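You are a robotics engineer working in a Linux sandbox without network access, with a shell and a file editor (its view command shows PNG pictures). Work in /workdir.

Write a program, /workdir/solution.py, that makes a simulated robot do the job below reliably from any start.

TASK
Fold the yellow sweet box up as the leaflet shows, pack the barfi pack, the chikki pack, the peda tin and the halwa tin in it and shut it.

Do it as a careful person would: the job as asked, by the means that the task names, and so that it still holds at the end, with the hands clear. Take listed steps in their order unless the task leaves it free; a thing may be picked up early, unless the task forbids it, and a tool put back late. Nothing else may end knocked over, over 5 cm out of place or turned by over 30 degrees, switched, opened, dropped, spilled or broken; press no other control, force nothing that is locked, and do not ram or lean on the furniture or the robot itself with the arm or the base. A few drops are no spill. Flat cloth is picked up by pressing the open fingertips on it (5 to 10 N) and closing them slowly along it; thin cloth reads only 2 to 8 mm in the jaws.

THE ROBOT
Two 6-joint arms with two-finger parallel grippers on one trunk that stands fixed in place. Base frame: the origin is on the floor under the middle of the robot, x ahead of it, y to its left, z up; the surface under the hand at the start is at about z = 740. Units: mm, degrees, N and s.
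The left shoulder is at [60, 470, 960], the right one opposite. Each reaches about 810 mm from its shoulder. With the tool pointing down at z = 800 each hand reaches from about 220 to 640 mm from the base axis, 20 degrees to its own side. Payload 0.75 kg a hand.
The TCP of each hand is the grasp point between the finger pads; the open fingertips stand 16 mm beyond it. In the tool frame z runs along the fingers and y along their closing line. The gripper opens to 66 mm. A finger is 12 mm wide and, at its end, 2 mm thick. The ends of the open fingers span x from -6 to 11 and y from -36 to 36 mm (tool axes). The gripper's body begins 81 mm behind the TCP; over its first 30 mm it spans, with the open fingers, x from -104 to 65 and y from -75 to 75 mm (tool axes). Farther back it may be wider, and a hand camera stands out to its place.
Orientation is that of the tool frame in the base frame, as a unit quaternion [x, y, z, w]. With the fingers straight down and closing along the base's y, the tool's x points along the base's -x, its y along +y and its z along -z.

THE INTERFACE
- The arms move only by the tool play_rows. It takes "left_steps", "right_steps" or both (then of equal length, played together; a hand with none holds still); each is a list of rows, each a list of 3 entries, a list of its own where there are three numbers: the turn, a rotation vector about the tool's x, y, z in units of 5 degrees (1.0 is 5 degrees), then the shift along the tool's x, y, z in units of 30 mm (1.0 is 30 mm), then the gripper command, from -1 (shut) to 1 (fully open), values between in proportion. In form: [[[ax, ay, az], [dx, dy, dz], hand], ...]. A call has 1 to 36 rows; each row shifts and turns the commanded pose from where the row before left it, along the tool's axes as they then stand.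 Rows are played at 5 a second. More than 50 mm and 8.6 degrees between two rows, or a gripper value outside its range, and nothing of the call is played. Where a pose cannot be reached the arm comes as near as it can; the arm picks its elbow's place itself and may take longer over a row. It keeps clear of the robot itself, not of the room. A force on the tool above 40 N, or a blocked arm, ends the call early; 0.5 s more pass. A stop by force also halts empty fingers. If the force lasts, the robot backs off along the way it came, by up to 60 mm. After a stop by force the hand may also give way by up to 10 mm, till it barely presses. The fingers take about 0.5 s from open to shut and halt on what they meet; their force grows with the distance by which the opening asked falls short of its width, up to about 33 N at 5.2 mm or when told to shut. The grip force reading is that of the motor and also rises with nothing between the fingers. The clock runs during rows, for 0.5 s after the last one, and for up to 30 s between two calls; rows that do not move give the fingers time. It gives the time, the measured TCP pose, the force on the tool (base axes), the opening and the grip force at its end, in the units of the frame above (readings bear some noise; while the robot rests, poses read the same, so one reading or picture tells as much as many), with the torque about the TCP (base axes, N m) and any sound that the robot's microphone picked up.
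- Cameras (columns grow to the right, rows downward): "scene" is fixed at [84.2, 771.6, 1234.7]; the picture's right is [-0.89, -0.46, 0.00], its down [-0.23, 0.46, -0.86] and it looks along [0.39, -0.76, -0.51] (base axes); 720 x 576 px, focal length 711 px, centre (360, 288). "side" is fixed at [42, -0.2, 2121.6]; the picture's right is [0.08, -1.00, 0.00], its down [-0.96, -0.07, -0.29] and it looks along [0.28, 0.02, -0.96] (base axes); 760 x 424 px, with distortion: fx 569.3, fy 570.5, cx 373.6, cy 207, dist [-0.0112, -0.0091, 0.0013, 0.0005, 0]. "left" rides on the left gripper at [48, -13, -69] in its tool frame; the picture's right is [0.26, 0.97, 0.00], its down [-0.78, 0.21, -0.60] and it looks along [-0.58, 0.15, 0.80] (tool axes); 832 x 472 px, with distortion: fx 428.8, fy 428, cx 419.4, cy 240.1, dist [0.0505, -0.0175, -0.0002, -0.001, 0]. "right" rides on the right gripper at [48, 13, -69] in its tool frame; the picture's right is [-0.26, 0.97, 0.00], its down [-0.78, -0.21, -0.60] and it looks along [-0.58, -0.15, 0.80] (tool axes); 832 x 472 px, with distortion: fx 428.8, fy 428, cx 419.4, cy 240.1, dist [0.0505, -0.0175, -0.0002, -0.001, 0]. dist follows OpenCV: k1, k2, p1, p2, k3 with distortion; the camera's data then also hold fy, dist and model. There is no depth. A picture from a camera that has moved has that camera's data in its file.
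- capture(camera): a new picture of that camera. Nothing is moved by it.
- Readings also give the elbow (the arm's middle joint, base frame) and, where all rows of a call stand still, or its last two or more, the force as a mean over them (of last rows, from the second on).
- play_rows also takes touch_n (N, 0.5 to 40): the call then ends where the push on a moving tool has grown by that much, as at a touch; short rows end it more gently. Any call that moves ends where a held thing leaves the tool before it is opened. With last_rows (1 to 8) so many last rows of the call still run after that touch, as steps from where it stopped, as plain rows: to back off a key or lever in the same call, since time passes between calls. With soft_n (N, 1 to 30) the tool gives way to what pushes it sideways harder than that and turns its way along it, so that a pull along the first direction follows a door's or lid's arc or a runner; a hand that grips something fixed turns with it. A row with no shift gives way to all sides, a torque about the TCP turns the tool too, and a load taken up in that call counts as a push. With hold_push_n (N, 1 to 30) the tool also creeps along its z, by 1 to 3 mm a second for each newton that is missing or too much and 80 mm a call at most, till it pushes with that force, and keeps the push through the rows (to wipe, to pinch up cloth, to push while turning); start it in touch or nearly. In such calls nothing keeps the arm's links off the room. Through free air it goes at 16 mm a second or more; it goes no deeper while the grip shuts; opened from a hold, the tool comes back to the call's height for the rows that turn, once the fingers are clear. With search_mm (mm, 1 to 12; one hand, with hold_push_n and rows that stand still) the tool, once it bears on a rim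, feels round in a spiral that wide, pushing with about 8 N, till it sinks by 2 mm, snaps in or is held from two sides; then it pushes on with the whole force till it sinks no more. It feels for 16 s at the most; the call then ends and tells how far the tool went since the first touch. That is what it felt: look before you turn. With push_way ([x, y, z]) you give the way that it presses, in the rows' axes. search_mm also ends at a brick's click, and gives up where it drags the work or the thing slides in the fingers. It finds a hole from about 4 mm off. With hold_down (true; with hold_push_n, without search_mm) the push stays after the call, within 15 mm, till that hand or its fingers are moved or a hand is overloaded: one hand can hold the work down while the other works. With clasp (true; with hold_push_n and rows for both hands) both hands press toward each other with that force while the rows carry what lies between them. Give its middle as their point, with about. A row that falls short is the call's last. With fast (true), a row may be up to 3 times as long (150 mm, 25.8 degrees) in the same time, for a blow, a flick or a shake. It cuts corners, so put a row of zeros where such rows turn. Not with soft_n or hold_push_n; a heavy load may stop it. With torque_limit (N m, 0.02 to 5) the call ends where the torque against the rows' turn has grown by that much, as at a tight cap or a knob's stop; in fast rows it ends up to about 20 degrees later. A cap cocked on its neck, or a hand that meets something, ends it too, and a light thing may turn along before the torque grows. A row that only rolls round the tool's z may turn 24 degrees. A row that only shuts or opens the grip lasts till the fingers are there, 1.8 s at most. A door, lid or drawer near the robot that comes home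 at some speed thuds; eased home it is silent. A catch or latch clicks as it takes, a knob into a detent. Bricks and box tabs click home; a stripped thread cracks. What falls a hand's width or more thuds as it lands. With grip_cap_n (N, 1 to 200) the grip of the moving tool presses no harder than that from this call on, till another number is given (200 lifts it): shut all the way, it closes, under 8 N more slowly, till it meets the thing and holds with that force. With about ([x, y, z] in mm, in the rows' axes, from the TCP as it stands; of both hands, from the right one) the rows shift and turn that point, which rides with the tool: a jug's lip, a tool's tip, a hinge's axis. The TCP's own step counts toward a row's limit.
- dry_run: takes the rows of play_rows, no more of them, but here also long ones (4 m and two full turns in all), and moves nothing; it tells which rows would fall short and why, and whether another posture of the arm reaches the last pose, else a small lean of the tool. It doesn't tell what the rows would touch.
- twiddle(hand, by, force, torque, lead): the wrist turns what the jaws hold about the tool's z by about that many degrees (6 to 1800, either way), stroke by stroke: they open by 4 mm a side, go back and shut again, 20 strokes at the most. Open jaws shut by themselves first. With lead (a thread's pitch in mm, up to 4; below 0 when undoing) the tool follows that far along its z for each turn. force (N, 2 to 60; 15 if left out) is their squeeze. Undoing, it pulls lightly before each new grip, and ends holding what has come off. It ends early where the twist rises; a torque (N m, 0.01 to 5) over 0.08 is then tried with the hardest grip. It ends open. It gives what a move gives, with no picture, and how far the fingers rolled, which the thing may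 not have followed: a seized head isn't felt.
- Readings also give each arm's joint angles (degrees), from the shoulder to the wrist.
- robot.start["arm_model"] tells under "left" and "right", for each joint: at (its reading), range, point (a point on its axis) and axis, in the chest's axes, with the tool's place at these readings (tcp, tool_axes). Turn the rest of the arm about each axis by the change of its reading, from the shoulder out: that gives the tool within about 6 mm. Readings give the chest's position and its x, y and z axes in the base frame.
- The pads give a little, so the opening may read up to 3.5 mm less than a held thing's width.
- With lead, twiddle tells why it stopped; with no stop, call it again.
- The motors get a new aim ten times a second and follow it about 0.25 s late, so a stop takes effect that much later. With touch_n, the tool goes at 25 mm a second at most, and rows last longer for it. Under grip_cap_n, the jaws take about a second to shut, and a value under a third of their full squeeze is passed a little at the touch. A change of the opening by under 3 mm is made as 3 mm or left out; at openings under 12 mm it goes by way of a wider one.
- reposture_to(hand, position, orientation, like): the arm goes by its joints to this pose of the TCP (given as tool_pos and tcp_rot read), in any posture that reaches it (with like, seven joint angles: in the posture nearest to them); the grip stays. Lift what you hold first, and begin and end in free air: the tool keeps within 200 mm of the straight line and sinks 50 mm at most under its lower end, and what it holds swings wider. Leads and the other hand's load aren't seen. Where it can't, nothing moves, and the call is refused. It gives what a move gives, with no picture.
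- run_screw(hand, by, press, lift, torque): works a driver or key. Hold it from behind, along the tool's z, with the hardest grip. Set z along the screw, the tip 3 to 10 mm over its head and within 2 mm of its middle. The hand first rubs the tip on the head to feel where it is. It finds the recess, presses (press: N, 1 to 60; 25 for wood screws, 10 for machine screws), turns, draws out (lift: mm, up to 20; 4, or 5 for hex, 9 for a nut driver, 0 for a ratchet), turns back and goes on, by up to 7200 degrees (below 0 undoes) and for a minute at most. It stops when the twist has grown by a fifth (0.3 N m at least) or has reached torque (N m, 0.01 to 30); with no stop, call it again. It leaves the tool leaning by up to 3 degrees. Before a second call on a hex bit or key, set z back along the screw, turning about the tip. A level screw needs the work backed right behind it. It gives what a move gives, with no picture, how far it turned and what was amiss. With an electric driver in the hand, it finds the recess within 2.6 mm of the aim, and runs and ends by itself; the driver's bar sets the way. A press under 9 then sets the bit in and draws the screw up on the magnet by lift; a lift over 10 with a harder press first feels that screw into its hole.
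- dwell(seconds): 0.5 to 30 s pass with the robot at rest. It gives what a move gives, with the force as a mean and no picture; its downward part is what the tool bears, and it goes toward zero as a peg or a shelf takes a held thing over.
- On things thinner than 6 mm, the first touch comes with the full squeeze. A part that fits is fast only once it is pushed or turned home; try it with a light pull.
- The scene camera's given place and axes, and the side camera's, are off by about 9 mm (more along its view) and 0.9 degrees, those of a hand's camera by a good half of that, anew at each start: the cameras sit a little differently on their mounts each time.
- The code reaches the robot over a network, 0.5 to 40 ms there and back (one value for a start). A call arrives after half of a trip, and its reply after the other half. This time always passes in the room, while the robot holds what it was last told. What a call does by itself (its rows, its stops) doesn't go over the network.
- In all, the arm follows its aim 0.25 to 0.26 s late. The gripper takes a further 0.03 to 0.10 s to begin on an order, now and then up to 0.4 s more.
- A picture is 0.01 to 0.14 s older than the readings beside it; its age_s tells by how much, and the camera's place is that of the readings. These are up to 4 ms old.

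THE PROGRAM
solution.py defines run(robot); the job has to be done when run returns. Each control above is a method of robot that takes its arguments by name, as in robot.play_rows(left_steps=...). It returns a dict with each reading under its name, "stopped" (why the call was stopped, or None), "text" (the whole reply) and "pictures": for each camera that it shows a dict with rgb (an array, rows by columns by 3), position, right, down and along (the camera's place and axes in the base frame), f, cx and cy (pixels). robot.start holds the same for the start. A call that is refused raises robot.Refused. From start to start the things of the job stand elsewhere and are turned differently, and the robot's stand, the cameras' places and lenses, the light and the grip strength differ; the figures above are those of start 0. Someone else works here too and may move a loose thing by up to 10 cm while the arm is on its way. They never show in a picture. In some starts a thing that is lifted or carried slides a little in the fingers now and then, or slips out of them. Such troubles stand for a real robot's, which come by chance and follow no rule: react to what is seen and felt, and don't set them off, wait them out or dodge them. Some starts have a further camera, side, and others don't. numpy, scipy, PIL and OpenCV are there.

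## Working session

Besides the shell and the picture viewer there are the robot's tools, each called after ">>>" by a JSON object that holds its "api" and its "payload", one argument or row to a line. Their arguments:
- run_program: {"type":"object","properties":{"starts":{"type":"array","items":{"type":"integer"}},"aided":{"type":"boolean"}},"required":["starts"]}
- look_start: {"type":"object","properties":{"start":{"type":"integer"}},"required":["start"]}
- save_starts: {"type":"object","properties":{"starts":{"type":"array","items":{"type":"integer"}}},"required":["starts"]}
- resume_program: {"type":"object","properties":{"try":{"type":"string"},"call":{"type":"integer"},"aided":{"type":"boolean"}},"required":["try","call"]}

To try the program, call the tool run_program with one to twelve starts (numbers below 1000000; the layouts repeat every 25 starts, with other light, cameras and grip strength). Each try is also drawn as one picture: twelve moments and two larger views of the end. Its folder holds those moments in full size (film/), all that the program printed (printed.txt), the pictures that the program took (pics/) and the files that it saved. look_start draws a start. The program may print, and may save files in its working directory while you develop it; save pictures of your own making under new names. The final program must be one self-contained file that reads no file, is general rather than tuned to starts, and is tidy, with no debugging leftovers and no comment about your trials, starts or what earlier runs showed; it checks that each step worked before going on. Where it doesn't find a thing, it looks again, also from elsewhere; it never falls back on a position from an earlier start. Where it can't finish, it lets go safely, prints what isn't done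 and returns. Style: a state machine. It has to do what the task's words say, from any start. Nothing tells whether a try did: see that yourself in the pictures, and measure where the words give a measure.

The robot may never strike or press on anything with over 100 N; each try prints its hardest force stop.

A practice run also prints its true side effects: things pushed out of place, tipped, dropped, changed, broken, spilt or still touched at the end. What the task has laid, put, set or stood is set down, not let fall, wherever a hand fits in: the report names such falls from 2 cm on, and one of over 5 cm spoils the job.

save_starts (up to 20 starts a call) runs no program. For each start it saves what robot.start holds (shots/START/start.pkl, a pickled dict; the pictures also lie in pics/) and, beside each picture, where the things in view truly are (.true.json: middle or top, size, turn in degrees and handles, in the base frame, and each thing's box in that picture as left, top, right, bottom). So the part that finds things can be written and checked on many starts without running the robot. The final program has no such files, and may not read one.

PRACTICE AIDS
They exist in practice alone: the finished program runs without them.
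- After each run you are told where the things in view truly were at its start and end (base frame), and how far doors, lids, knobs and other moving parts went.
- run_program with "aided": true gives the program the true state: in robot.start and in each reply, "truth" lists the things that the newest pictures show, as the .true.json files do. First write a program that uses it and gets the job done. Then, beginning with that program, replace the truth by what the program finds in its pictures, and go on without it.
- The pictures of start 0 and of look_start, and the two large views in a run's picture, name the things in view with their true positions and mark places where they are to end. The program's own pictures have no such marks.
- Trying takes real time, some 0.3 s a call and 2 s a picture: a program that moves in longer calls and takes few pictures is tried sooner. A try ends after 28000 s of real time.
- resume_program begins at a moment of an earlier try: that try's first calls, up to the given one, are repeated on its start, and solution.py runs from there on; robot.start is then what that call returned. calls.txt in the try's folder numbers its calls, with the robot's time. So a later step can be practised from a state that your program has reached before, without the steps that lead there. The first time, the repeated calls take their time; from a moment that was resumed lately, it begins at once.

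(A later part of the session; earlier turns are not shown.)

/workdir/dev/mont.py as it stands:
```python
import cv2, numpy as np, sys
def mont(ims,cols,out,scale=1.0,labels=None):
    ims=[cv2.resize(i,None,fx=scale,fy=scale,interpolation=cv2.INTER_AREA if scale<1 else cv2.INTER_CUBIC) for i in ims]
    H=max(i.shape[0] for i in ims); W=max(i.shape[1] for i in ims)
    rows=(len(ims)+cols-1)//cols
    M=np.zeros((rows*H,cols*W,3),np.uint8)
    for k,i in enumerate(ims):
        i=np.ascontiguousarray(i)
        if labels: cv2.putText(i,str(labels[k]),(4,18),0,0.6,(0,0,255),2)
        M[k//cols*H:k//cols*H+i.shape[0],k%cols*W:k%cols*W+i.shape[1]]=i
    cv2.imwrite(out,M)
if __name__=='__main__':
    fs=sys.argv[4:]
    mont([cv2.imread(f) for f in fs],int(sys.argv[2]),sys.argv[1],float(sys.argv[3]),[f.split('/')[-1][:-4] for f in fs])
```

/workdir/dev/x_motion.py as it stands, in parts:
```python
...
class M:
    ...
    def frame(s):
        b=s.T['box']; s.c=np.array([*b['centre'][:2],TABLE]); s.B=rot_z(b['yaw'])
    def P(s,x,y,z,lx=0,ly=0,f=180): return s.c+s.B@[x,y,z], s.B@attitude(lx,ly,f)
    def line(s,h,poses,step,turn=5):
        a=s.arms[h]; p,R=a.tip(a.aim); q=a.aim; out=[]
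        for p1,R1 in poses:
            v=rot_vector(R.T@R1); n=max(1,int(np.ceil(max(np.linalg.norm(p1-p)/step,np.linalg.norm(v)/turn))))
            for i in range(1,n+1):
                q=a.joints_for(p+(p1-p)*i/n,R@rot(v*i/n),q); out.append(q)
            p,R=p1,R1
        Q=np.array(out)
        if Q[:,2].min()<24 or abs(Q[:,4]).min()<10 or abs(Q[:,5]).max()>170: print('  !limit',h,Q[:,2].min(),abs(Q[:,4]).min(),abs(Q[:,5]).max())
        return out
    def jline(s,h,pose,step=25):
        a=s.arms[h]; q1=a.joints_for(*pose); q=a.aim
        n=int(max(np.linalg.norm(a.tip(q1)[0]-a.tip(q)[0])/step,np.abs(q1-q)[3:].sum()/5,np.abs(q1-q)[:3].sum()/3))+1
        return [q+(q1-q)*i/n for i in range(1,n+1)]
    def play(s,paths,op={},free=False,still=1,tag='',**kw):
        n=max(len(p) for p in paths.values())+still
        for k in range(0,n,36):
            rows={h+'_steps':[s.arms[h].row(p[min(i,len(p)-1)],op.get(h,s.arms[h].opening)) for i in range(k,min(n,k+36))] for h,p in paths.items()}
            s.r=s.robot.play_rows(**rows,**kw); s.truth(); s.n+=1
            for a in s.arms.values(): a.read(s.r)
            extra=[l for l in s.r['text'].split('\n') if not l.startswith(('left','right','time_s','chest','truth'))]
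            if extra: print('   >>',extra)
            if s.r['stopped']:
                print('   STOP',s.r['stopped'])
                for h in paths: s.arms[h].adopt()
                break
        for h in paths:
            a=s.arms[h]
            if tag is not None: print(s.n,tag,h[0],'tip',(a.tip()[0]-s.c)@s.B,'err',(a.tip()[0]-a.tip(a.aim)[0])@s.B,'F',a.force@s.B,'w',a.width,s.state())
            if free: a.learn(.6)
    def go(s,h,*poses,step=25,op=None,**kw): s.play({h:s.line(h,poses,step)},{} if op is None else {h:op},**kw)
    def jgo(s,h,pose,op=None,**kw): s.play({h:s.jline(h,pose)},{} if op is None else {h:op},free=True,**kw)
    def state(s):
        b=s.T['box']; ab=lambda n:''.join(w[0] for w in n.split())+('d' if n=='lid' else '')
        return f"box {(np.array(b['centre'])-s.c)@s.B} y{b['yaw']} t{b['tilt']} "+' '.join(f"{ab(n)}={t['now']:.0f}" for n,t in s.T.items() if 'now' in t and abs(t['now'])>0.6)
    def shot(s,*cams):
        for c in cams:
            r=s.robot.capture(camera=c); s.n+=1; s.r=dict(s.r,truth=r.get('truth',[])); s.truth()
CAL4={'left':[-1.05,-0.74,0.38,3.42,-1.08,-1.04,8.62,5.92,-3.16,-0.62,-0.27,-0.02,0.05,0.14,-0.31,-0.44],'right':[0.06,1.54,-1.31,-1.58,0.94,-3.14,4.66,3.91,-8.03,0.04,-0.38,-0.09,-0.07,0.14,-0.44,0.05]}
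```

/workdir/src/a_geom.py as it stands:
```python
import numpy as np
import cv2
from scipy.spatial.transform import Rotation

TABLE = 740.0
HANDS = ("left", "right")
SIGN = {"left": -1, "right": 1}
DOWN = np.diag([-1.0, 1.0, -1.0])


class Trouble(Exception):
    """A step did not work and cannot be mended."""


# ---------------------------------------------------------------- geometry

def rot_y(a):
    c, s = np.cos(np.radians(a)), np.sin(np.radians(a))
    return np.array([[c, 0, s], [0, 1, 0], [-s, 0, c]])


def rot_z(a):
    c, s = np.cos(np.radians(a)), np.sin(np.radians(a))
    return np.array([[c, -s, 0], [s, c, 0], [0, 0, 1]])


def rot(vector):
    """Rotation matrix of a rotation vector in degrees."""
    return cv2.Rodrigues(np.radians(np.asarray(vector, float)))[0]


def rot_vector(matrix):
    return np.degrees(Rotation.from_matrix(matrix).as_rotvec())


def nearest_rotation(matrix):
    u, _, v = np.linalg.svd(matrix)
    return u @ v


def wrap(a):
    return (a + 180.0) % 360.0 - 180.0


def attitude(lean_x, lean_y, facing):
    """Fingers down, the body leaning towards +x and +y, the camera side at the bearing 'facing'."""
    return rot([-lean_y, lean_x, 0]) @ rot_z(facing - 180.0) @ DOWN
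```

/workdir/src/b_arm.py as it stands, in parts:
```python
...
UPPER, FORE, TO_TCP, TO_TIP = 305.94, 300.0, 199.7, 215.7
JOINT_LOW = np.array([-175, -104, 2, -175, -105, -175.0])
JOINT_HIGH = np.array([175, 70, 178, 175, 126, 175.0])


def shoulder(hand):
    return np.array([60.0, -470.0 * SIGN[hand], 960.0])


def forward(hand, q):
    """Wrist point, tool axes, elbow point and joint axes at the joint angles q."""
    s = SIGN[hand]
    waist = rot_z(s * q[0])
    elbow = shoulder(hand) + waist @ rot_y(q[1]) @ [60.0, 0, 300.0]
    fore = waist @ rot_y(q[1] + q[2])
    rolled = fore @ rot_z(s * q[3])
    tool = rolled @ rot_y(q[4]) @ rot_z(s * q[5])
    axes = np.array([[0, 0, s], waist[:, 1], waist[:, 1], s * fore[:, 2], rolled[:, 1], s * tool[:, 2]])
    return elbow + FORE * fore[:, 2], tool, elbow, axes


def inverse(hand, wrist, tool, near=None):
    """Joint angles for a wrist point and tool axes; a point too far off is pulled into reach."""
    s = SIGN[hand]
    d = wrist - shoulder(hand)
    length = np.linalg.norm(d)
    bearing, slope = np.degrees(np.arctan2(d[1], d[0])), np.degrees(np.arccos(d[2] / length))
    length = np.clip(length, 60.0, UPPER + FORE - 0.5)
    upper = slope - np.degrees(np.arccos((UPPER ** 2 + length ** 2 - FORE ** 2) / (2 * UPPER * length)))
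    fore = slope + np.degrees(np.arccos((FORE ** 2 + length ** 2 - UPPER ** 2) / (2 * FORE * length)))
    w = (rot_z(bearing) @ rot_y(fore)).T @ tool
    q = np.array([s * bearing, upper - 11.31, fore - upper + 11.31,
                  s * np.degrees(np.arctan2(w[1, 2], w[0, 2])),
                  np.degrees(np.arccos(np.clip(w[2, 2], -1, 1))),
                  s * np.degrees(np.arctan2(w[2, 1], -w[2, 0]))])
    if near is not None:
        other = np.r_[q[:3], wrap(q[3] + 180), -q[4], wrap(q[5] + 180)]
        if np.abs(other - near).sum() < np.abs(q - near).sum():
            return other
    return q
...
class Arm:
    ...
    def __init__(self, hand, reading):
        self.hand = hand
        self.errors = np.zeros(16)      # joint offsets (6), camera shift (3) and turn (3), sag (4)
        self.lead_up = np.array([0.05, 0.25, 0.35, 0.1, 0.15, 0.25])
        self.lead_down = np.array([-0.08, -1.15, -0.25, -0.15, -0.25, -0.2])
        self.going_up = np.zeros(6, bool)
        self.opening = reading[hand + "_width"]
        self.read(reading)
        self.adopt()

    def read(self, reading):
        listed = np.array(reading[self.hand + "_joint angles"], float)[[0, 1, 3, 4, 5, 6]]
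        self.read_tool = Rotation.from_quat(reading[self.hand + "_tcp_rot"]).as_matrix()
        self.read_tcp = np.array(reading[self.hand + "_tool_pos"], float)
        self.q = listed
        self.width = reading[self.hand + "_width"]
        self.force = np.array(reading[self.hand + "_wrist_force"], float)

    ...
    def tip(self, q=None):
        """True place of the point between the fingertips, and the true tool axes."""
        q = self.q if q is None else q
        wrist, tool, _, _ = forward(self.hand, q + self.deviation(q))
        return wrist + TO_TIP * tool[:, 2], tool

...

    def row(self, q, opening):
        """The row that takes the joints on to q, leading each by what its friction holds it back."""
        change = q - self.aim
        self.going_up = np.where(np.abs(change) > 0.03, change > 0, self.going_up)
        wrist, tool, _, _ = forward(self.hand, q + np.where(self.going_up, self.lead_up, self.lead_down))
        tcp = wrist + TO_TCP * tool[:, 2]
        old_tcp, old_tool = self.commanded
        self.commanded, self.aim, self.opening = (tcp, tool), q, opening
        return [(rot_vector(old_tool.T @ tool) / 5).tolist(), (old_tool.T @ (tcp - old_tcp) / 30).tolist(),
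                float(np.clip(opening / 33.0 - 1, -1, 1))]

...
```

```bash
cd /workdir; head -3 runs/006_start4/printed.txt; python3 - <<'E'
import re
s=open('/workdir/dev/x_motion.py').read()
s=s.replace("""extra=[l for l in s.r['text'].split('\\n') if not l.startswith(('left','right','time_s','chest','truth'))]""","""extra=[l for l in s.r['text'].split('\\n') if not l.startswith(('left_','right_','time_s','chest','truth','left joints','right joints'))]
            s.log.append({h:(a.q.copy(),a.aim.copy(),a.commanded,a.going_up.copy(),s.r.get(h+'_mean force',a.force),a.force,s.r[h+'_torque']) for h,a in s.arms.items()})""").replace("s.n=0","s.n=0; s.log=[]")
s=s.replace("""        b=s.T['box']; s.c=np.array([*b['centre'][:2],TABLE]); s.B=rot_z(b['yaw'])""","""        b=s.T['box']; s.c=np.array([*b['centre'][:2],TABLE]); s.B=rot_z(b['yaw'])
    def drag(s,x,y,yaw,z=-4):
        P=s.P; G={'left':(0,130,0,15,90),'right':(0,-60,0,-15,270)}
        W=lambda h,z:P(G[h][0],G[h][1],z,*G[h][2:])
        s.play({h:s.jline(h,W(h,60)) for h in HANDS},{h:0 for h in HANDS},free=True,tag=None)
        s.play({h:s.line(h,[W(h,12)],12) for h in HANDS},free=True,tag=None)
        s.play({h:s.line(h,[W(h,z)],5) for h in HANDS},tag='press')
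        s.c=np.array([x,y,TABLE]); s.B=rot_z(yaw)
        a=s.arms; n=int(max(np.linalg.norm(a[h].tip()[0]-W(h,z)[0]) for h in HANDS)/8)+1
        s.play({h:s.line(h,[W(h,z)],np.linalg.norm(a[h].tip(a[h].aim)[0]-W(h,z)[0])/n+1e-6) for h in HANDS},tag='drag')
        s.play({h:s.line(h,[W(h,15),W(h,70)],10) for h in HANDS},tag='up',free=True)
        s.frame()""")
open('/workdir/dev/x_motion.py','w').write(s)
E
cat > dev/e1.py <<'E'
def run(robot):
    m=M(robot); m.frame(); P=m.P
    for h in HANDS: m.arms[h].errors=np.array(CAL4[h])
    L,R='left','right'
    m.drag(375,-90,0)
    m.go(L,P(0,60,12,0,25,90),free=True,tag='near')
    for z in (3,-2,-7): m.go(L,P(0,60,z,0,25,90),step=4,tag='press%d'%z)
    def F(x,z,lx,y=-30):
        p,Rm=P(x,y,z,lx,-20,270); s=np.sign((Rm[:,1]@m.B)[0]); return p-s*33*Rm[:,1],Rm
    m.go(R,F(143,60,12),op=66,free=True,tag='near')
    m.go(R,F(143,12,12),free=True,tag='near')
    m.go(R,F(143,-1,12),step=4,tag='table')
    m.shot('scene','right')
    for x in (135,130,125): m.go(R,F(x,0,12),step=3,tag='push%d'%x)
    m.shot('scene','right')
    for x,z in ((125,6),(124,12),(120,18),(112,26),(100,33),(85,36)): m.go(R,F(x,z,12),step=3,tag='lift%d'%z)
    m.shot('scene','right')
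    m.go(R,F(100,40,12),F(120,80,12),step=8,tag='off')
    m.shot('scene')
    print(m.state())
    pickle.dump(m.log,open('log.pkl','wb'))
E
cat src/a_geom.py src/b_arm.py dev/x_motion.py dev/e1.py > solution.py
```

```text
/workdir/runs/006_start4 True
1 hover l tip [ -0.8 109.2 121.8] err [-0.8 -0.9  1.8] F [ 0.5 -0.8  2.4] w 0.0 box [0. 0. 1.] y13.0 t0 
2 hover r tip [101.2 -61.2  99.3] err [ 1.2 -1.2 -0.7] F [-12.   -4.7   0.8] w 66.0 box [0. 0. 1.] y13.0 t0 
```

>>> {"api": "run_program", "payload": {
  "starts": [4],
  "aided": true
}}

```text
start 4: the program ran to its end; ended at 41 s after 29 calls; force stops 0; side effects: sweet box is still touched; picture: runs/007_start4/film.png
truly, at the start (base frame, mm): yellow sweet box middle [381.0, -28.0, 741.0], turned 13.0 degrees; barfi pack middle [377.0, -422.0, 751.0], turned -134.0 degrees; yellow sweet box inside top [381.0, -26.0, 743.0], turned 13.0 degrees; chikki pack middle [495.0, -452.0, 750.0], turned -146.0 degrees; peda tin middle [536.0, 279.0, 751.0], turned -115.0 degrees; halwa tin middle [580.0, 379.0, 751.0], turned -88.0 degrees; yellow sweet box lid middle [338.0, 157.0, 741.0], turned to -0.0 degrees (shut 90.0, open 0.0); yellow sweet box back wall middle [359.0, 67.0, 741.0], turned to -0.0 degrees (shut 90.0, open 0.0); yellow sweet box left lid wing middle [243.0, 137.0, 741.0], turned to 0.0 degrees (shut 90.0, open 0.0); yellow sweet box left front ear middle [300.0, -147.0, 741.0], turned to -0.0 degrees (shut 90.0, open 0.0); yellow sweet box left back ear middle [255.0, 42.0, 741.0], turned to 0.0 degrees (shut 90.0, open 0.0); yellow sweet box lid flap middle [318.0, 242.0, 741.0], turned to 0.0 degrees (shut 90.0, open 0.0); yellow sweet box front wall middle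 [404.0, -122.0, 741.0], turned to -0.0 degrees (shut 90.0, open 0.0); yellow sweet box right lid wing middle [431.0, 182.0, 741.0], turned to 0.0 degrees (shut 90.0, open 0.0); yellow sweet box wall top middle [410.0, -150.0, 741.0], turned to -0.0 degrees (shut 90.0, open 0.0); yellow sweet box inner wall middle [417.0, -178.0, 741.0], turned to -0.0 degrees (shut 90.0, open 0.0)
truly, at the end (base frame, mm): yellow sweet box middle [382.0, -94.0, 742.0], turned -1.0 degrees; barfi pack middle [377.0, -422.0, 751.0], turned -134.0 degrees; yellow sweet box inside top [382.0, -92.0, 743.0], turned -1.0 degrees; chikki pack middle [495.0, -452.0, 750.0], turned -146.0 degrees; peda tin middle [536.0, 279.0, 751.0], turned -115.0 degrees; halwa tin middle [580.0, 379.0, 751.0], turned -88.0 degrees; yellow sweet box back wall middle [383.0, 4.0, 741.0], turned to 0.2 degrees (shut 90.0, open 0.0); yellow sweet box right side middle [489.0, -96.0, 742.0], turned to 0.3 degrees (shut 90.0, open 0.0); yellow sweet box right back ear middle [490.0, 1.0, 742.0], turned to 0.6 degrees (shut 90.0, open 0.0); yellow sweet box left back ear middle [276.0, 5.0, 742.0], turned to 0.6 degrees (shut 90.0, open 0.0); yellow sweet box lid middle [385.0, 96.0, 742.0], turned to 0.0 degrees (shut 90.0, open 0.0); yellow sweet box right front ear middle [487.0, -193.0, 742.0], turned to -0.1 degrees (shut 90.0, open 0.0); yellow sweet box left side middle [275.0, -92.0, 742.0], turned to 0.1 degrees (shut 90.0, open 0.0); yellow sweet box right lid wing middle [481.0, 97.0, 742.0], turned to 0.4 degrees (shut 90.0, open 0.0); yellow sweet box left lid wing middle [289.0, 100.0, 742.0], turned to 0.5 degrees (shut 90.0, open 0.0); yellow sweet box front wall middle [380.0, -191.0, 742.0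], turned to -0.2 degrees (shut 90.0, open 0.0)
truly, parts that move: yellow sweet box lid turns from 90 (shut) to 0 (open) degrees: -0 at the start, -0.1 to 0.1 on the way, 0 at the end; yellow sweet box back wall turns from 90 (shut) to 0 (open) degrees: -0 at the start, -0.1 to 4.3 on the way, 0.2 at the end; yellow sweet box left lid wing turns from 90 (shut) to 0 (open) degrees: 0 at the start, 0 to 0.5 on the way, 0.5 at the end; yellow sweet box left front ear turns from 90 (shut) to 0 (open) degrees: -0 at the start, -0 to -0 on the way, 0 at the end; yellow sweet box left back ear turns from 90 (shut) to 0 (open) degrees: 0 at the start, 0 to 4 on the way, 0.6 at the end; yellow sweet box lid flap turns from 90 (shut) to 0 (open) degrees: 0 at the start, 0 to 0 on the way, 0 at the end; yellow sweet box front wall turns from 90 (shut) to 0 (open) degrees: -0 at the start, -0.4 to -0 on the way, -0.2 at the end; yellow sweet box right lid wing turns from 90 (shut) to 0 (open) degrees: 0 at the start, 0 to 0.4 on the way, 0.4 at the end
3.0 t0 
3 press r tip [  3.  -60.2   2.3] err [ 3.  -0.2  6.2] F [-9.  -5.4  9.2] w 0.0 box [ 1.  -0.2  1. ] y13.0 t0 
4 drag l tip [  6.7 130.9   3.9] err [6.8 0.9 8. ] F [-7.  10.2 11. ] w 0.0 box [15.  6.  2.] y4.0 t0 
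4 drag r tip [  1.7 -55.6   2.4] err [1.6 4.3 6.3] F [ 5.2  5.5 -0.1] w 0.0 box [15.  6.  2.] y4.0 t0 
5 up l tip [ -2.1 131.2  66.9] err [-2.1  1.2 -3.1] F [ 0.9 -0.3 -4.3] w 0.0 box [14.  6.  2.] y4.0 t0 
5 up r tip [  0.2 -60.6  70.6] err [ 0.2 -0.6  0.6] F [ 0.8  0.8 -4.5] w 0.0 box [14.  6.  2.] y4.0 t0 
6 near l tip [ 1.1 60.5 12.2] err [1.1 0.4 0.2] F [-4.8  7.6  3. ] w 0.0 box [0. 0. 2.] y4.0 t0 
7 press3 l tip [ 1.  58.6  5.2] err [ 1.  -1.4  2.2] F [-4.7  7.1  4.7] w 0.0 box [-0.1 -1.   1. ] y4.0 t0 
8 press-2 l tip [ 1.7 56.9  4.5] err [ 1.7 -3.2  6.6] F [-5.3  7.6  8.2] w 0.0 box [ 0.9 -2.1  1. ] y4.0 t0 
9 press-7 l tip [ 2.9 55.   4.6] err [ 3.  -5.  11.7] F [-6.   9.1 13.7] w 0.0 box [ 1.7 -4.1  1. ] y4.0 t0 
10 near r tip [112.6 -30.1  67.3] err [1.8 1.1 0.5] F [-11.5  -6.    0.4] w 65.8 box [ 2.7 -4.2  1. ] y4.0 t0 
11 near r tip [111.8 -30.2  20.1] err [1.  1.  1.4] F [2.  1.  2.1] w 65.8 box [ 2.6 -5.2  1. ] y4.0 t0 
12 table r tip [108.7 -31.3   7. ] err [-2.  -0.1  1.2] F [-10.2  -6.    4.7] w 65.3 box [ 2.6 -5.2  1. ] y4.0 t0 
15 push135 r tip [104.6 -32.8   6. ] err [ 1.9 -1.6 -0.7] F [14.3  5.9 -1.8] w 66.0 box [ 2.6 -5.2  1. ] y4.0 t0 
16 push130 r tip [102.3 -34.1   6.6] err [ 4.6 -2.9 -0.1] F [15.1  6.4 -2.3] w 66.0 box [ 2.6 -5.2  1. ] y4.0 t0 
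17 push125 r tip [ 99.2 -37.6   6. ] err [ 6.5 -6.4 -0.7] F [16.2  5.5 -2.7] w 66.0 box [-0.4 -6.   1. ] y3.0 t0 
20 lift6 r tip [ 97.7 -39.4   8.1] err [ 5.  -8.2 -4.6] F [13.7  4.9 -5.8] w 66.0 box [-1.5 -6.9  2. ] y2.0 t0 rs=2
21 lift12 r tip [ 96.7 -39.6  12.6] err [ 5.  -8.4 -6.2] F [13.   3.9 -6.6] w 66.0 box [-1.5 -6.9  3. ] y2.0 t1 bw=2 lbe=1 rbe=1 rs=3
22 lift18 r tip [ 95.2 -40.8  19.2] err [ 7.5 -9.7 -5.6] F [15.8  4.8 -6.9] w 66.0 box [-3.6 -7.8  7. ] y1.0 t4 bw=4 lbe=4 rbe=4 rs=5
23 lift26 r tip [ 77.8 -30.3  28.4] err [-1.9  0.9 -4.3] F [11.   5.9 -4.6] w 65.8 box [-7.7 -9.5  2. ] y-1.0 t0 
24 lift33 r tip [ 66.3 -33.5  35.4] err [-1.5 -2.3 -4.4] F [11.3  5.8 -4.4] w 65.8 box [-7.7 -9.5  2. ] y-1.0 t0 
25 lift36 r tip [ 51.9 -32.8  39. ] err [-0.9 -1.6 -3.8] F [11.1  4.8 -3.7] w 65.8 box [-7.7 -9.5  2. ] y-1.0 t0 
28 off r tip [ 85.3 -31.3  83.7] err [-2.5 -0.1 -3. ] F [-11.   -5.6   0.7] w 65.8 box [-7.7 -9.5  2. ] y-1.0 t0 
box [-7.7 -9.5  2. ] y-1.0 t0
```

```bash
cd /workdir; ls runs/007_start4/pics/*.png | tail -7 > /tmp/l; python3 dev/mont.py v/a.png 2 0.9 $(head -4 /tmp/l); python3 - <<'E'
exec(open('src/a_geom.py').read()); exec(open('src/b_arm.py').read()); import pickle
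np.set_printoptions(precision=2,suppress=True,linewidth=200)
log=pickle.load(open('runs/007_start4/log.pkl','rb'))
for h in HANDS:
    E=[];T=[]
    for l in log:
        q,aim,(tcp,R),up,mf,f,tq=l[h]
        qc=inverse(h,tcp-TO_TCP*R[:,2],R); w,Rm,el,ax=forward(h,q); p=w+TO_TCP*Rm[:,2]; O=[shoulder(h)]*2+[el]+[w]*3
        tau=np.array([a@(np.cross(p-o,f)/1000+tq) for a,o in zip(ax,O)])
        E.append(q-qc); T.append(tau)
    E=np.array(E);T=np.array(T)
    for j in range(6):
        k,b=np.polyfit(E[:,j],T[:,j],1); print(h,j,'Nm/rad %.1f'%np.degrees(k),'b %.2f'%b,'corr %.2f'%np.corrcoef(E[:,j],T[:,j])[0,1],'range',E[:,j].min().round(2),E[:,j].max().round(2), T[:,j].min().round(2),T[:,j].max().round(2))
E
```

```text
left 0 Nm/rad 59.7 b 0.15 corr 0.59 range -0.55 0.55 -0.39 1.29
left 1 Nm/rad 200.4 b -0.88 corr 0.90 range -1.42 1.31 -5.78 1.99
left 2 Nm/rad 200.6 b 0.80 corr 0.85 range -0.74 0.33 -1.84 2.27
left 3 Nm/rad 35.5 b 0.04 corr 0.70 range -0.42 0.35 -0.19 0.47
left 4 Nm/rad 96.5 b 0.34 corr 0.57 range 0.01 1.09 -0.19 2.37
left 5 Nm/rad -0.1 b -0.01 corr -0.01 range -0.53 0.6 -0.08 0.1
right 0 Nm/rad 138.0 b -0.28 corr 0.87 range -1.18 0.55 -2.96 1.02
right 1 Nm/rad 35.5 b -0.51 corr 0.36 range -0.8 2.03 -2.39 1.98
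right 2 Nm/rad 250.0 b 1.34 corr 0.75 range -1.36 0.17 -4.47 3.02
right 3 Nm/rad -11.5 b -0.07 corr -0.22 range -0.41 0.35 -0.36 0.24
right 4 Nm/rad 160.2 b -1.80 corr 0.50 range -0.58 0.9 -3.52 2.48
right 5 Nm/rad -4.9 b 0.01 corr -0.64 range -0.27 0.67 -0.07 0.06
```

View /workdir/v/a.png

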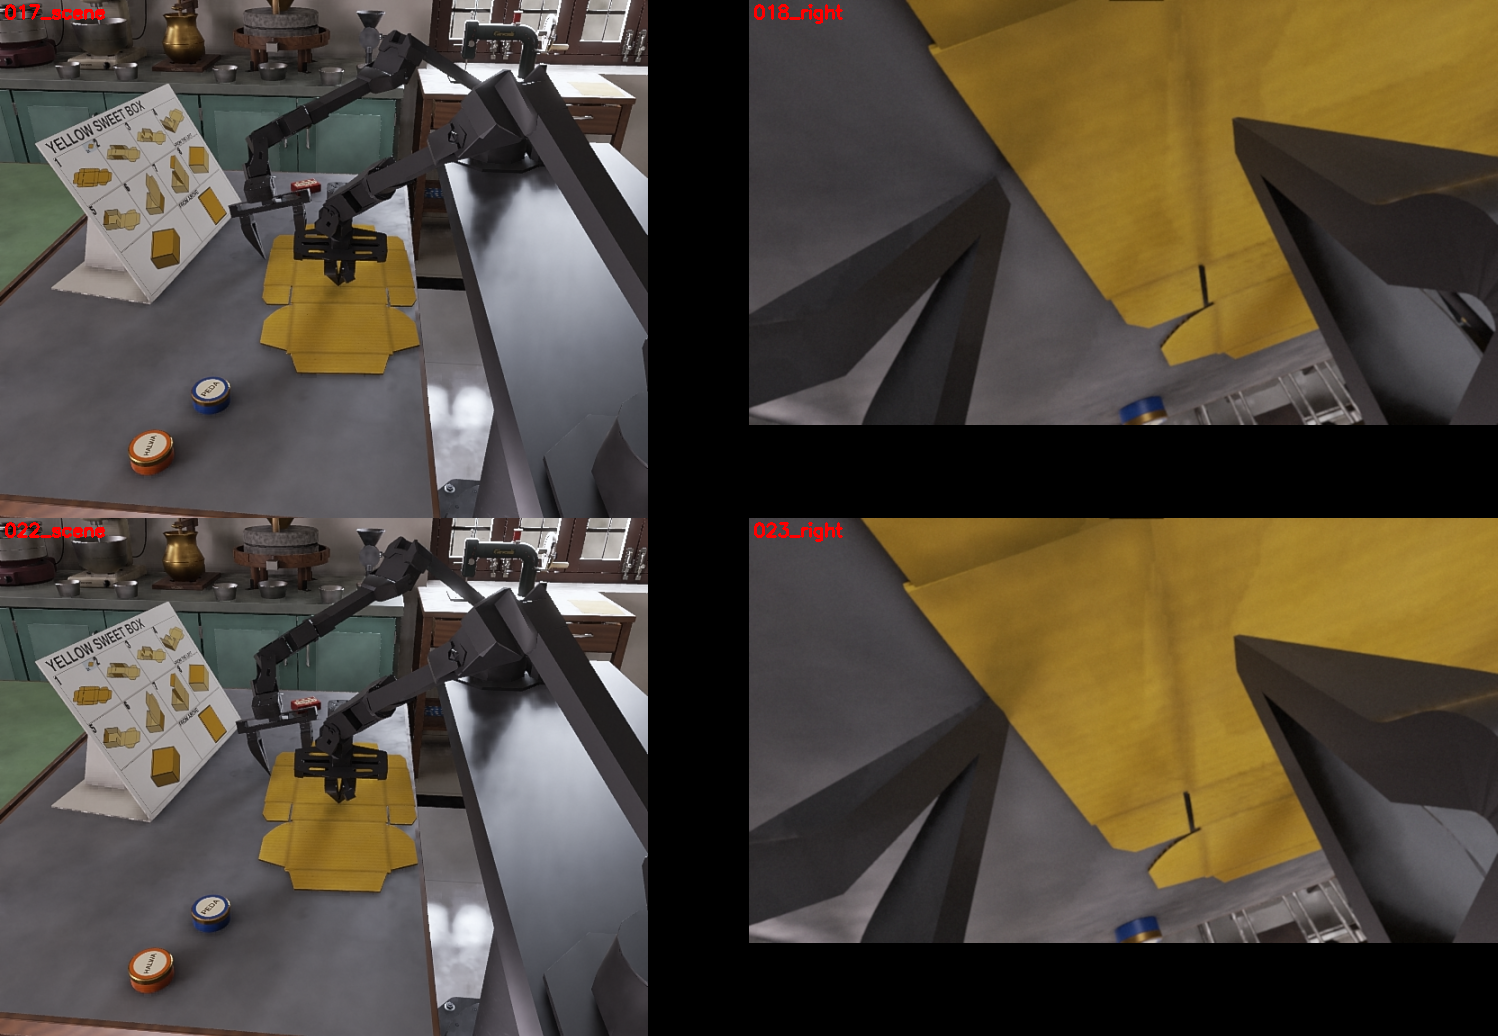

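```bash
cd /workdir; python3 - <<'E'
s=open('/workdir/src/b_arm.py').read()
s=s.replace('''JOINT_HIGH = np.array([175, 70, 178, 175, 126, 175.0])
''','''JOINT_HIGH = np.array([175, 70, 178, 175, 126, 175.0])
STIFFNESS = np.array([130.0, 250.0, 230.0, 35.0, 80.0, 15.0])       # N m per radian

# The hand as boxes (low and high corner) in tool axes, from the point between the fingertips.
HAND_BOXES = np.array([[(-30, -75, -122), (24, 75, -92)],           # rail
                       [(20, -28, -102), (66, 28, -74)],            # camera
                       [(-104, -28, -156), (-30, 28, -104)],        # housing
                       [(-33, -33, -245), (33, 33, -122)]], float)  # motor and wrist
# A finger's sections: distance from its end, half width, inner and outer face.
FINGER = np.array([(0, 6, 0, 2), (20, 12, 2, 11), (40, 18, 3.5, 21), (55, 25, 5, 26), (70, 30, 6, 29), (92, 24, 8, 29)], float)


def finger_points(opening, side, sections=FINGER):
    return np.array([(x * half, side * (opening / 2 + y), -back) for back, half, inner, outer in sections
                     for x in (-1, 1) for y in (inner, outer)])


def hand_points(opening):
    """Points spread over the hand's outside, in tool axes."""
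    points = [finger_points(opening, -1), finger_points(opening, 1)]
    for low, high in HAND_BOXES:
        grid = [np.linspace(a, b, int((b - a) / 30) + 2) for a, b in zip(low, high)]
        points.append(np.stack(np.meshgrid(*grid), -1).reshape(-1, 3))
    return np.vstack(points)


def distance_to_hand(points, tip, tool, opening):
    """Distance of each point from a hand at that pose; 0 or less inside it."""
    p = (points - tip) @ tool
    middle, half = HAND_BOXES.mean(1), (HAND_BOXES[:, 1] - HAND_BOXES[:, 0]) / 2
    gaps = np.abs(p[:, None] - middle) - half
    body = (np.linalg.norm(np.maximum(gaps, 0), axis=2) + np.minimum(gaps.max(2), 0)).min(1)
    back, across = -p[:, 2], np.abs(p[:, 1]) - opening / 2
    width, inner, outer = (np.interp(back, FINGER[:, 0], FINGER[:, k]) for k in (1, 2, 3))
    gaps = np.c_[np.abs(p[:, 0]) - width, np.maximum(inner - across, across - outer), np.maximum(-back, back - 92)]
    return np.minimum(body, np.linalg.norm(np.maximum(gaps, 0), axis=1) + np.minimum(gaps.max(1), 0))
''')
s=s.replace('''        self.going_up = np.zeros(6, bool)
''','''        self.going_up = np.zeros(6, bool)
        self.push = np.zeros(3)
''')
s=s.replace('''    def row(self, q, opening):
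        """The row that takes the joints on to q, leading each by what its friction holds it back."""
        change = q - self.aim
        self.going_up = np.where(np.abs(change) > 0.03, change > 0, self.going_up)
        wrist, tool, _, _ = forward(self.hand, q + np.where(self.going_up, self.lead_up, self.lead_down))
''','''    def strain(self, q, force):
        """How far the soft joints must be commanded past q for the fingertips to push with that force."""
        wrist, tool, elbow, axes = forward(self.hand, q)
        levers = wrist + TO_TIP * tool[:, 2] - np.array([shoulder(self.hand)] * 2 + [elbow] + [wrist] * 3)
        return np.degrees(np.cross(axes, levers) @ force / 1000 / STIFFNESS)

    def row(self, q, opening, push):
        """The row that takes the joints on to q, leading each by what its friction holds it back."""
        change = q - self.aim
        moving = np.abs(change) > 0.03
        self.going_up = np.where(moving, change > 0, self.going_up)
        lead = np.where(self.going_up, self.lead_up, self.lead_down)
        if np.any(push):
            lead = np.where(moving, lead, (self.lead_up + self.lead_down) / 2) + self.strain(q, push)
        self.push = push
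        wrist, tool, _, _ = forward(self.hand, q + lead)
''')
open('/workdir/src/b_arm.py','w').write(s)
s=open('/workdir/dev/x_motion.py').read()
s=s.replace("def play(s,paths,op={},free=False,still=1,tag='',**kw):\n","def play(s,paths,op={},free=False,still=1,tag='',push={},ramp=2,**kw):\n        f0={h:s.arms[h].push for h in paths}; f1={h:(s.B@np.array(push[h],float) if h in push else f0[h]) for h in paths}\n        s.clear(paths,op)\n")
s=s.replace("op.get(h,s.arms[h].opening)) for i","op.get(h,s.arms[h].opening),f0[h]+(f1[h]-f0[h])*min(1,(i+1)/ramp)) for i")
s=s.replace("def go(s,h,*poses,step=25,op=None,**kw): s.play({h:s.line(h,poses,step)},{} if op is None else {h:op},**kw)","""def go(s,h,*poses,step=25,op=None,push=None,**kw): s.play({h:s.line(h,poses,step) if poses else [s.arms[h].aim]*2},{} if op is None else {h:op},push={} if push is None else {h:push},**kw)
    def clear(s,paths,op):
        d=1e9; zmin=1e9
        for i in range(max(len(p) for p in paths.values())):
            T={h:(*a.tip(paths[h][min(i,len(paths[h])-1)] if h in paths else a.aim),op.get(h,a.opening)) for h,a in s.arms.items()}
            for h,g in (HANDS,HANDS[::-1]):
                X=T[h][0]+hand_points(T[h][2])@T[h][1].T; d=min(d,distance_to_hand(X,*T[g]).min()); zmin=min(zmin,X[48:,2].min()-TABLE)
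        if d<15 or zmin<12: print('  !clear hands %.0f table %.0f'%(d,zmin))""")
s=s.replace("""s.play({h:s.line(h,[W(h,z)],5) for h in HANDS},tag='press')""","""s.play({h:s.line(h,[W(h,z)],5) for h in HANDS},tag=None)
        s.play({h:[s.arms[h].aim]*2 for h in HANDS},push={h:(0,0,-9) for h in HANDS},tag='press')""").replace("yaw,z=-4)","yaw,z=4)")
s=s.replace("tag='up',free=True)","tag=None,free=True,push={h:(0,0,0) for h in HANDS})")
s=s.replace("""'F',a.force@s.B,'w',a.width,s.state())""","""'F',(a.force@s.B).round().astype(int),s.state())""").replace("""f"box {(np.array(b['centre'])-s.c)@s.B} y""","""f"box {((np.array(b['centre'])-s.c)@s.B).round().astype(int)} y""")
open('/workdir/dev/x_motion.py','w').write(s)
E
cat > dev/mock.py <<'E'
"""Offline stand-in that only follows rows; used to check reach and clearance before a real try."""
import sys, pickle, json, glob, numpy as np, os
from scipy.spatial.transform import Rotation as Rot
class Mock:
    class Refused(Exception): pass
    def __init__(s,st,G):
        s.G=G; s.start=pickle.load(open(f'/workdir/shots/{st}/start.pkl','rb')); T={}
        for f in glob.glob(f'/workdir/shots/{st}/pics/*.true.json'):
            for t in json.load(open(f))['things']: T[t['name']]=t
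        s.start['truth']=list(T.values()); s.r=dict(s.start)
        s.cmd={h:(np.array(s.r[h+'_tool_pos']),Rot.from_quat(s.r[h+'_tcp_rot']).as_matrix()) for h in('left','right')}
    def play_rows(s,left_steps=None,right_steps=None,**kw):
        s.r=dict(s.r,text='',truth=[])
        for h,rows in (('left',left_steps),('right',right_steps)):
            p,R=s.cmd[h]
            for a,d,g in rows or []:
                if np.linalg.norm(a)*5>8.6 and not (np.linalg.norm(a[:2])<1e-3) or np.linalg.norm(d)*30>50: print('ROW TOO LONG',h,a,d)
                p=p+R@np.array(d)*30; R=R@Rot.from_rotvec(np.radians(a)*5).as_matrix(); s.r[h+'_width']=33*(g+1)
            s.cmd[h]=p,R; q=s.G['inverse'](h,p-199.7*R[:,2],R)
            s.r[h+'_tool_pos']=p; s.r[h+'_tcp_rot']=Rot.from_matrix(R).as_quat(); s.r[h+'_joint angles']=np.insert(q,2,0)
        return s.r
    def capture(s,camera): return {'truth':[],'pictures':{}}
if __name__=='__main__':
    os.chdir('/tmp'); G={}; exec(open('/workdir/solution.py').read(),G); G['MOCK']=True; G['run'](Mock(int(sys.argv[1]),G))
E
sed -i 's/^        s.frame()$/        if "MOCK" not in globals(): s.frame()/' dev/x_motion.py
cat > dev/e1.py <<'E'
def run(robot):
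    m=M(robot); m.frame(); P=m.P
    for h in HANDS: m.arms[h].errors=np.array(CAL4[h])
    L,R='left','right'
    m.drag(375,-80,0)
    def F(x,z,lx,y=-40):
        p,Rm=P(x,y,z,lx,-20,270); s=np.sign((Rm[:,1]@m.B)[0]); return p-s*33*Rm[:,1],Rm
    m.go(R,F(143,60,12),op=66,free=True,tag='near')
    H=(-12,28,265)
    m.jgo(L,P(30,25,50,*H),tag=None)
    m.go(L,P(30,25,12,*H),free=True,tag='near')
    m.go(L,P(30,25,5.5,*H),step=4,tag='touch')
    m.go(L,push=(0,0,-20),tag='press')
    m.go(R,F(140,12,12),free=True,tag='near')
    m.go(R,F(140,1,12),step=4,tag='table')
    m.go(R,F(130,1,12),step=3,tag='edge')
    m.go(R,push=(-5,0,0),tag='push')
    for x,z in ((130,6),(129,12),(126,18),(120,23),(110,28),(98,33),(85,36)): m.go(R,F(x,z,12),step=3,tag='lift%d'%z)
    m.shot('scene','right')
    m.go(R,F(100,40,12),F(120,40,12),step=8,tag='off',push=(0,0,0))
    m.shot('scene')
    pickle.dump(m.log,open('log.pkl','wb'))
E
cat src/a_geom.py src/b_arm.py dev/x_motion.py dev/e1.py > solution.py; python3 dev/mock.py 4 | grep -A1 -E '!|ROW'
```

```text
(no output)
```

>>> {"api": "run_program", "payload": {
  "starts": [4],
  "aided": true
}}

```text
start 4: the program ran to its end; ended at 48 s after 27 calls; force stops 0; side effects: sweet box is still touched; picture: runs/008_start4/film.png
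truly, at the start (base frame, mm): yellow sweet box middle [381.0, -28.0, 741.0], turned 13.0 degrees; barfi pack middle [377.0, -422.0, 751.0], turned -134.0 degrees; yellow sweet box inside top [381.0, -26.0, 743.0], turned 13.0 degrees; chikki pack middle [495.0, -452.0, 750.0], turned -146.0 degrees; peda tin middle [536.0, 279.0, 751.0], turned -115.0 degrees; halwa tin middle [580.0, 379.0, 751.0], turned -88.0 degrees; yellow sweet box lid middle [338.0, 157.0, 741.0], turned to -0.0 degrees (shut 90.0, open 0.0); yellow sweet box back wall middle [359.0, 67.0, 741.0], turned to -0.0 degrees (shut 90.0, open 0.0); yellow sweet box left lid wing middle [243.0, 137.0, 741.0], turned to 0.0 degrees (shut 90.0, open 0.0); yellow sweet box left front ear middle [300.0, -147.0, 741.0], turned to -0.0 degrees (shut 90.0, open 0.0); yellow sweet box left back ear middle [255.0, 42.0, 741.0], turned to 0.0 degrees (shut 90.0, open 0.0); yellow sweet box lid flap middle [318.0, 242.0, 741.0], turned to 0.0 degrees (shut 90.0, open 0.0); yellow sweet box front wall middle [404.0, -122.0, 741.0], turned to -0.0 degrees (shut 90.0, open 0.0); yellow sweet box right lid wing middle [431.0, 182.0, 741.0], turned to 0.0 degrees (shut 90.0, open 0.0); yellow sweet box wall top middle [410.0, -150.0, 741.0], turned to -0.0 degrees (shut 90.0, open 0.0); yellow sweet box inner wall middle [417.0, -178.0, 741.0], turned to -0.0 degrees (shut 90.0, open 0.0)
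truly, at the end (base frame, mm): yellow sweet box middle [380.0, -72.0, 741.0], turned 2.0 degrees; barfi pack middle [377.0, -422.0, 751.0], turned -134.0 degrees; yellow sweet box inside top [380.0, -70.0, 743.0], turned 2.0 degrees; chikki pack middle [495.0, -452.0, 750.0], turned -146.0 degrees; peda tin middle [536.0, 279.0, 751.0], turned -115.0 degrees; halwa tin middle [580.0, 379.0, 751.0], turned -88.0 degrees; yellow sweet box back wall middle [377.0, 25.0, 741.0], turned to 0.1 degrees (shut 90.0, open 0.0); yellow sweet box right side middle [487.0, -68.0, 741.0], turned to 0.1 degrees (shut 90.0, open 0.0); yellow sweet box right front ear middle [490.0, -166.0, 742.0], turned to 0.1 degrees (shut 90.0, open 0.0); yellow sweet box right back ear middle [484.0, 28.0, 741.0], turned to 0.1 degrees (shut 90.0, open 0.0); yellow sweet box front wall middle [384.0, -169.0, 742.0], turned to 0.1 degrees (shut 90.0, open 0.0); yellow sweet box left side middle [273.0, -76.0, 742.0], turned to 0.1 degrees (shut 90.0, open 0.0); yellow sweet box wall top middle [385.0, -198.0, 742.0], turned to 0.0 degrees (shut 90.0, open 0.0); yellow sweet box left back ear middle [270.0, 21.0, 742.0], turned to 0.1 degrees (shut 90.0, open 0.0); yellow sweet box lid middle [374.0, 117.0, 742.0], turned to -0.1 degrees (shut 90.0, open 0.0); yellow sweet box inner wall middle [386.0, -227.0, 742.0], turned to 0.0 degrees (shut 90.0, open 0.0)
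truly, parts that move: yellow sweet box lid turns from 90 (shut) to 0 (open) degrees: -0 at the start, -0.1 to -0 on the way, -0.1 at the end; yellow sweet box back wall turns from 90 (shut) to 0 (open) degrees: -0 at the start, -0 to 0.1 on the way, 0.1 at the end; yellow sweet box left lid wing turns from 90 (shut) to 0 (open) degrees: 0 at the start, 0 to 1.3 on the way, 1.3 at the end; yellow sweet box left front ear turns from 90 (shut) to 0 (open) degrees: -0 at the start, -0 to 0.1 on the way, 0.1 at the end; yellow sweet box left back ear turns from 90 (shut) to 0 (open) degrees: 0 at the start, 0 to 0.1 on the way, 0.1 at the end; yellow sweet box lid flap turns from 90 (shut) to 0 (open) degrees: 0 at the start, 0 to 0 on the way, 0 at the end; yellow sweet box front wall turns from 90 (shut) to 0 (open) degrees: -0 at the start, -0 to 0.1 on the way, 0.1 at the end; yellow sweet box right lid wing turns from 90 (shut) to 0 (open) degrees: 0 at the start, 0 to 0.4 on the way, 0.4 at the end
4 press l tip [ -1.2 130.7   4.1] err [-1.1  0.7  0.2] F [0 0 6] box [0 1 1] y13.0 t0 
4 press r tip [ -2.6 -61.1   1.9] err [-2.6 -1.1 -2.1] F [-1  0  4] box [0 1 1] y13.0 t0 
5 drag l tip [  0.4 136.7   3.3] err [ 0.4  6.7 -0.7] F [-1  3 10] box [10  7  1] y4.0 t0 llw=1
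5 drag r tip [ -2.2 -61.    2. ] err [-2.2 -1.  -2. ] F [-1  1  6] box [10  7  1] y4.0 t0 llw=1
7 near r tip [111.7 -42.6  65.6] err [ 1.  -1.4 -1.2] F [-12  -6   1] box [0 0 2] y4.0 t0 llw=1
10 near l tip [28.2 24.6 12.1] err [-1.8 -0.4  0.1] F [-4  7  4] box [0 0 2] y4.0 t0 llw=1
11 touch l tip [30.3 24.1  6.8] err [ 0.3 -1.   1.3] F [-2  6  4] box [0 0 2] y4.0 t0 llw=1
12 press l tip [29.2 27.4  2.2] err [-0.8  2.3 -3.2] F [ 2 -4 16] box [-1  1  1] y4.0 t0 llw=1
13 near r tip [107.9 -40.2  19.4] err [0.2 1.  0.6] F [1 1 3] box [-1  1  1] y4.0 t0 llw=1
14 table r tip [108.1 -40.3   7.4] err [ 0.4  0.9 -0.3] F [-11  -6   3] box [-1  1  1] y4.0 t0 llw=1
15 edge r tip [100.7 -43.3   6.8] err [ 2.9 -2.1 -1. ] F [14  6 -3] box [-1  1  1] y4.0 t0 llw=1
16 push r tip [ 99.9 -43.3   6.9] err [ 2.2 -2.1 -0.8] F [10  3  1] box [-1  1  1] y4.0 t0 llw=1
17 lift6 r tip [ 97.6 -44.7   7.9] err [-0.2 -3.5 -4.8] F [12  3 -3] box [-2  1  1] y3.0 t0 llw=1 rs=1
18 lift12 r tip [ 95.4 -44.7  13.3] err [-1.4 -3.5 -5.4] F [12  3 -4] box [-3  1  1] y3.0 t0 llw=1 rs=7
19 lift18 r tip [ 94.  -46.8  16.7] err [ 0.3 -5.6 -8. ] F [17  6 -5] box [-4  1  1] y2.0 t0 llw=1 rs=10
20 lift23 r tip [ 76.3 -37.   20.7] err [-11.4   4.2  -9.1] F [11  7 -4] box [-5  1  1] y2.0 t0 llw=1
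21 lift28 r tip [ 66.7 -37.8  25.2] err [-11.    3.4  -9.6] F [ 8  3 -4] box [-5  1  1] y2.0 t0 llw=1
22 lift33 r tip [ 56.2 -37.5  33.1] err [-9.6  3.7 -6.7] F [ 9  5 -3] box [-5  1  1] y2.0 t0 llw=1
23 lift36 r tip [ 43.6 -38.1  36.7] err [-9.1  3.1 -6. ] F [ 4  2 -4] box [-5  1  1] y2.0 t0 llw=1
26 off r tip [ 86.8 -39.7  47.9] err [-0.9  1.5  1.1] F [-9 -3  1] box [-5  1  1] y2.0 t0 llw=1
```

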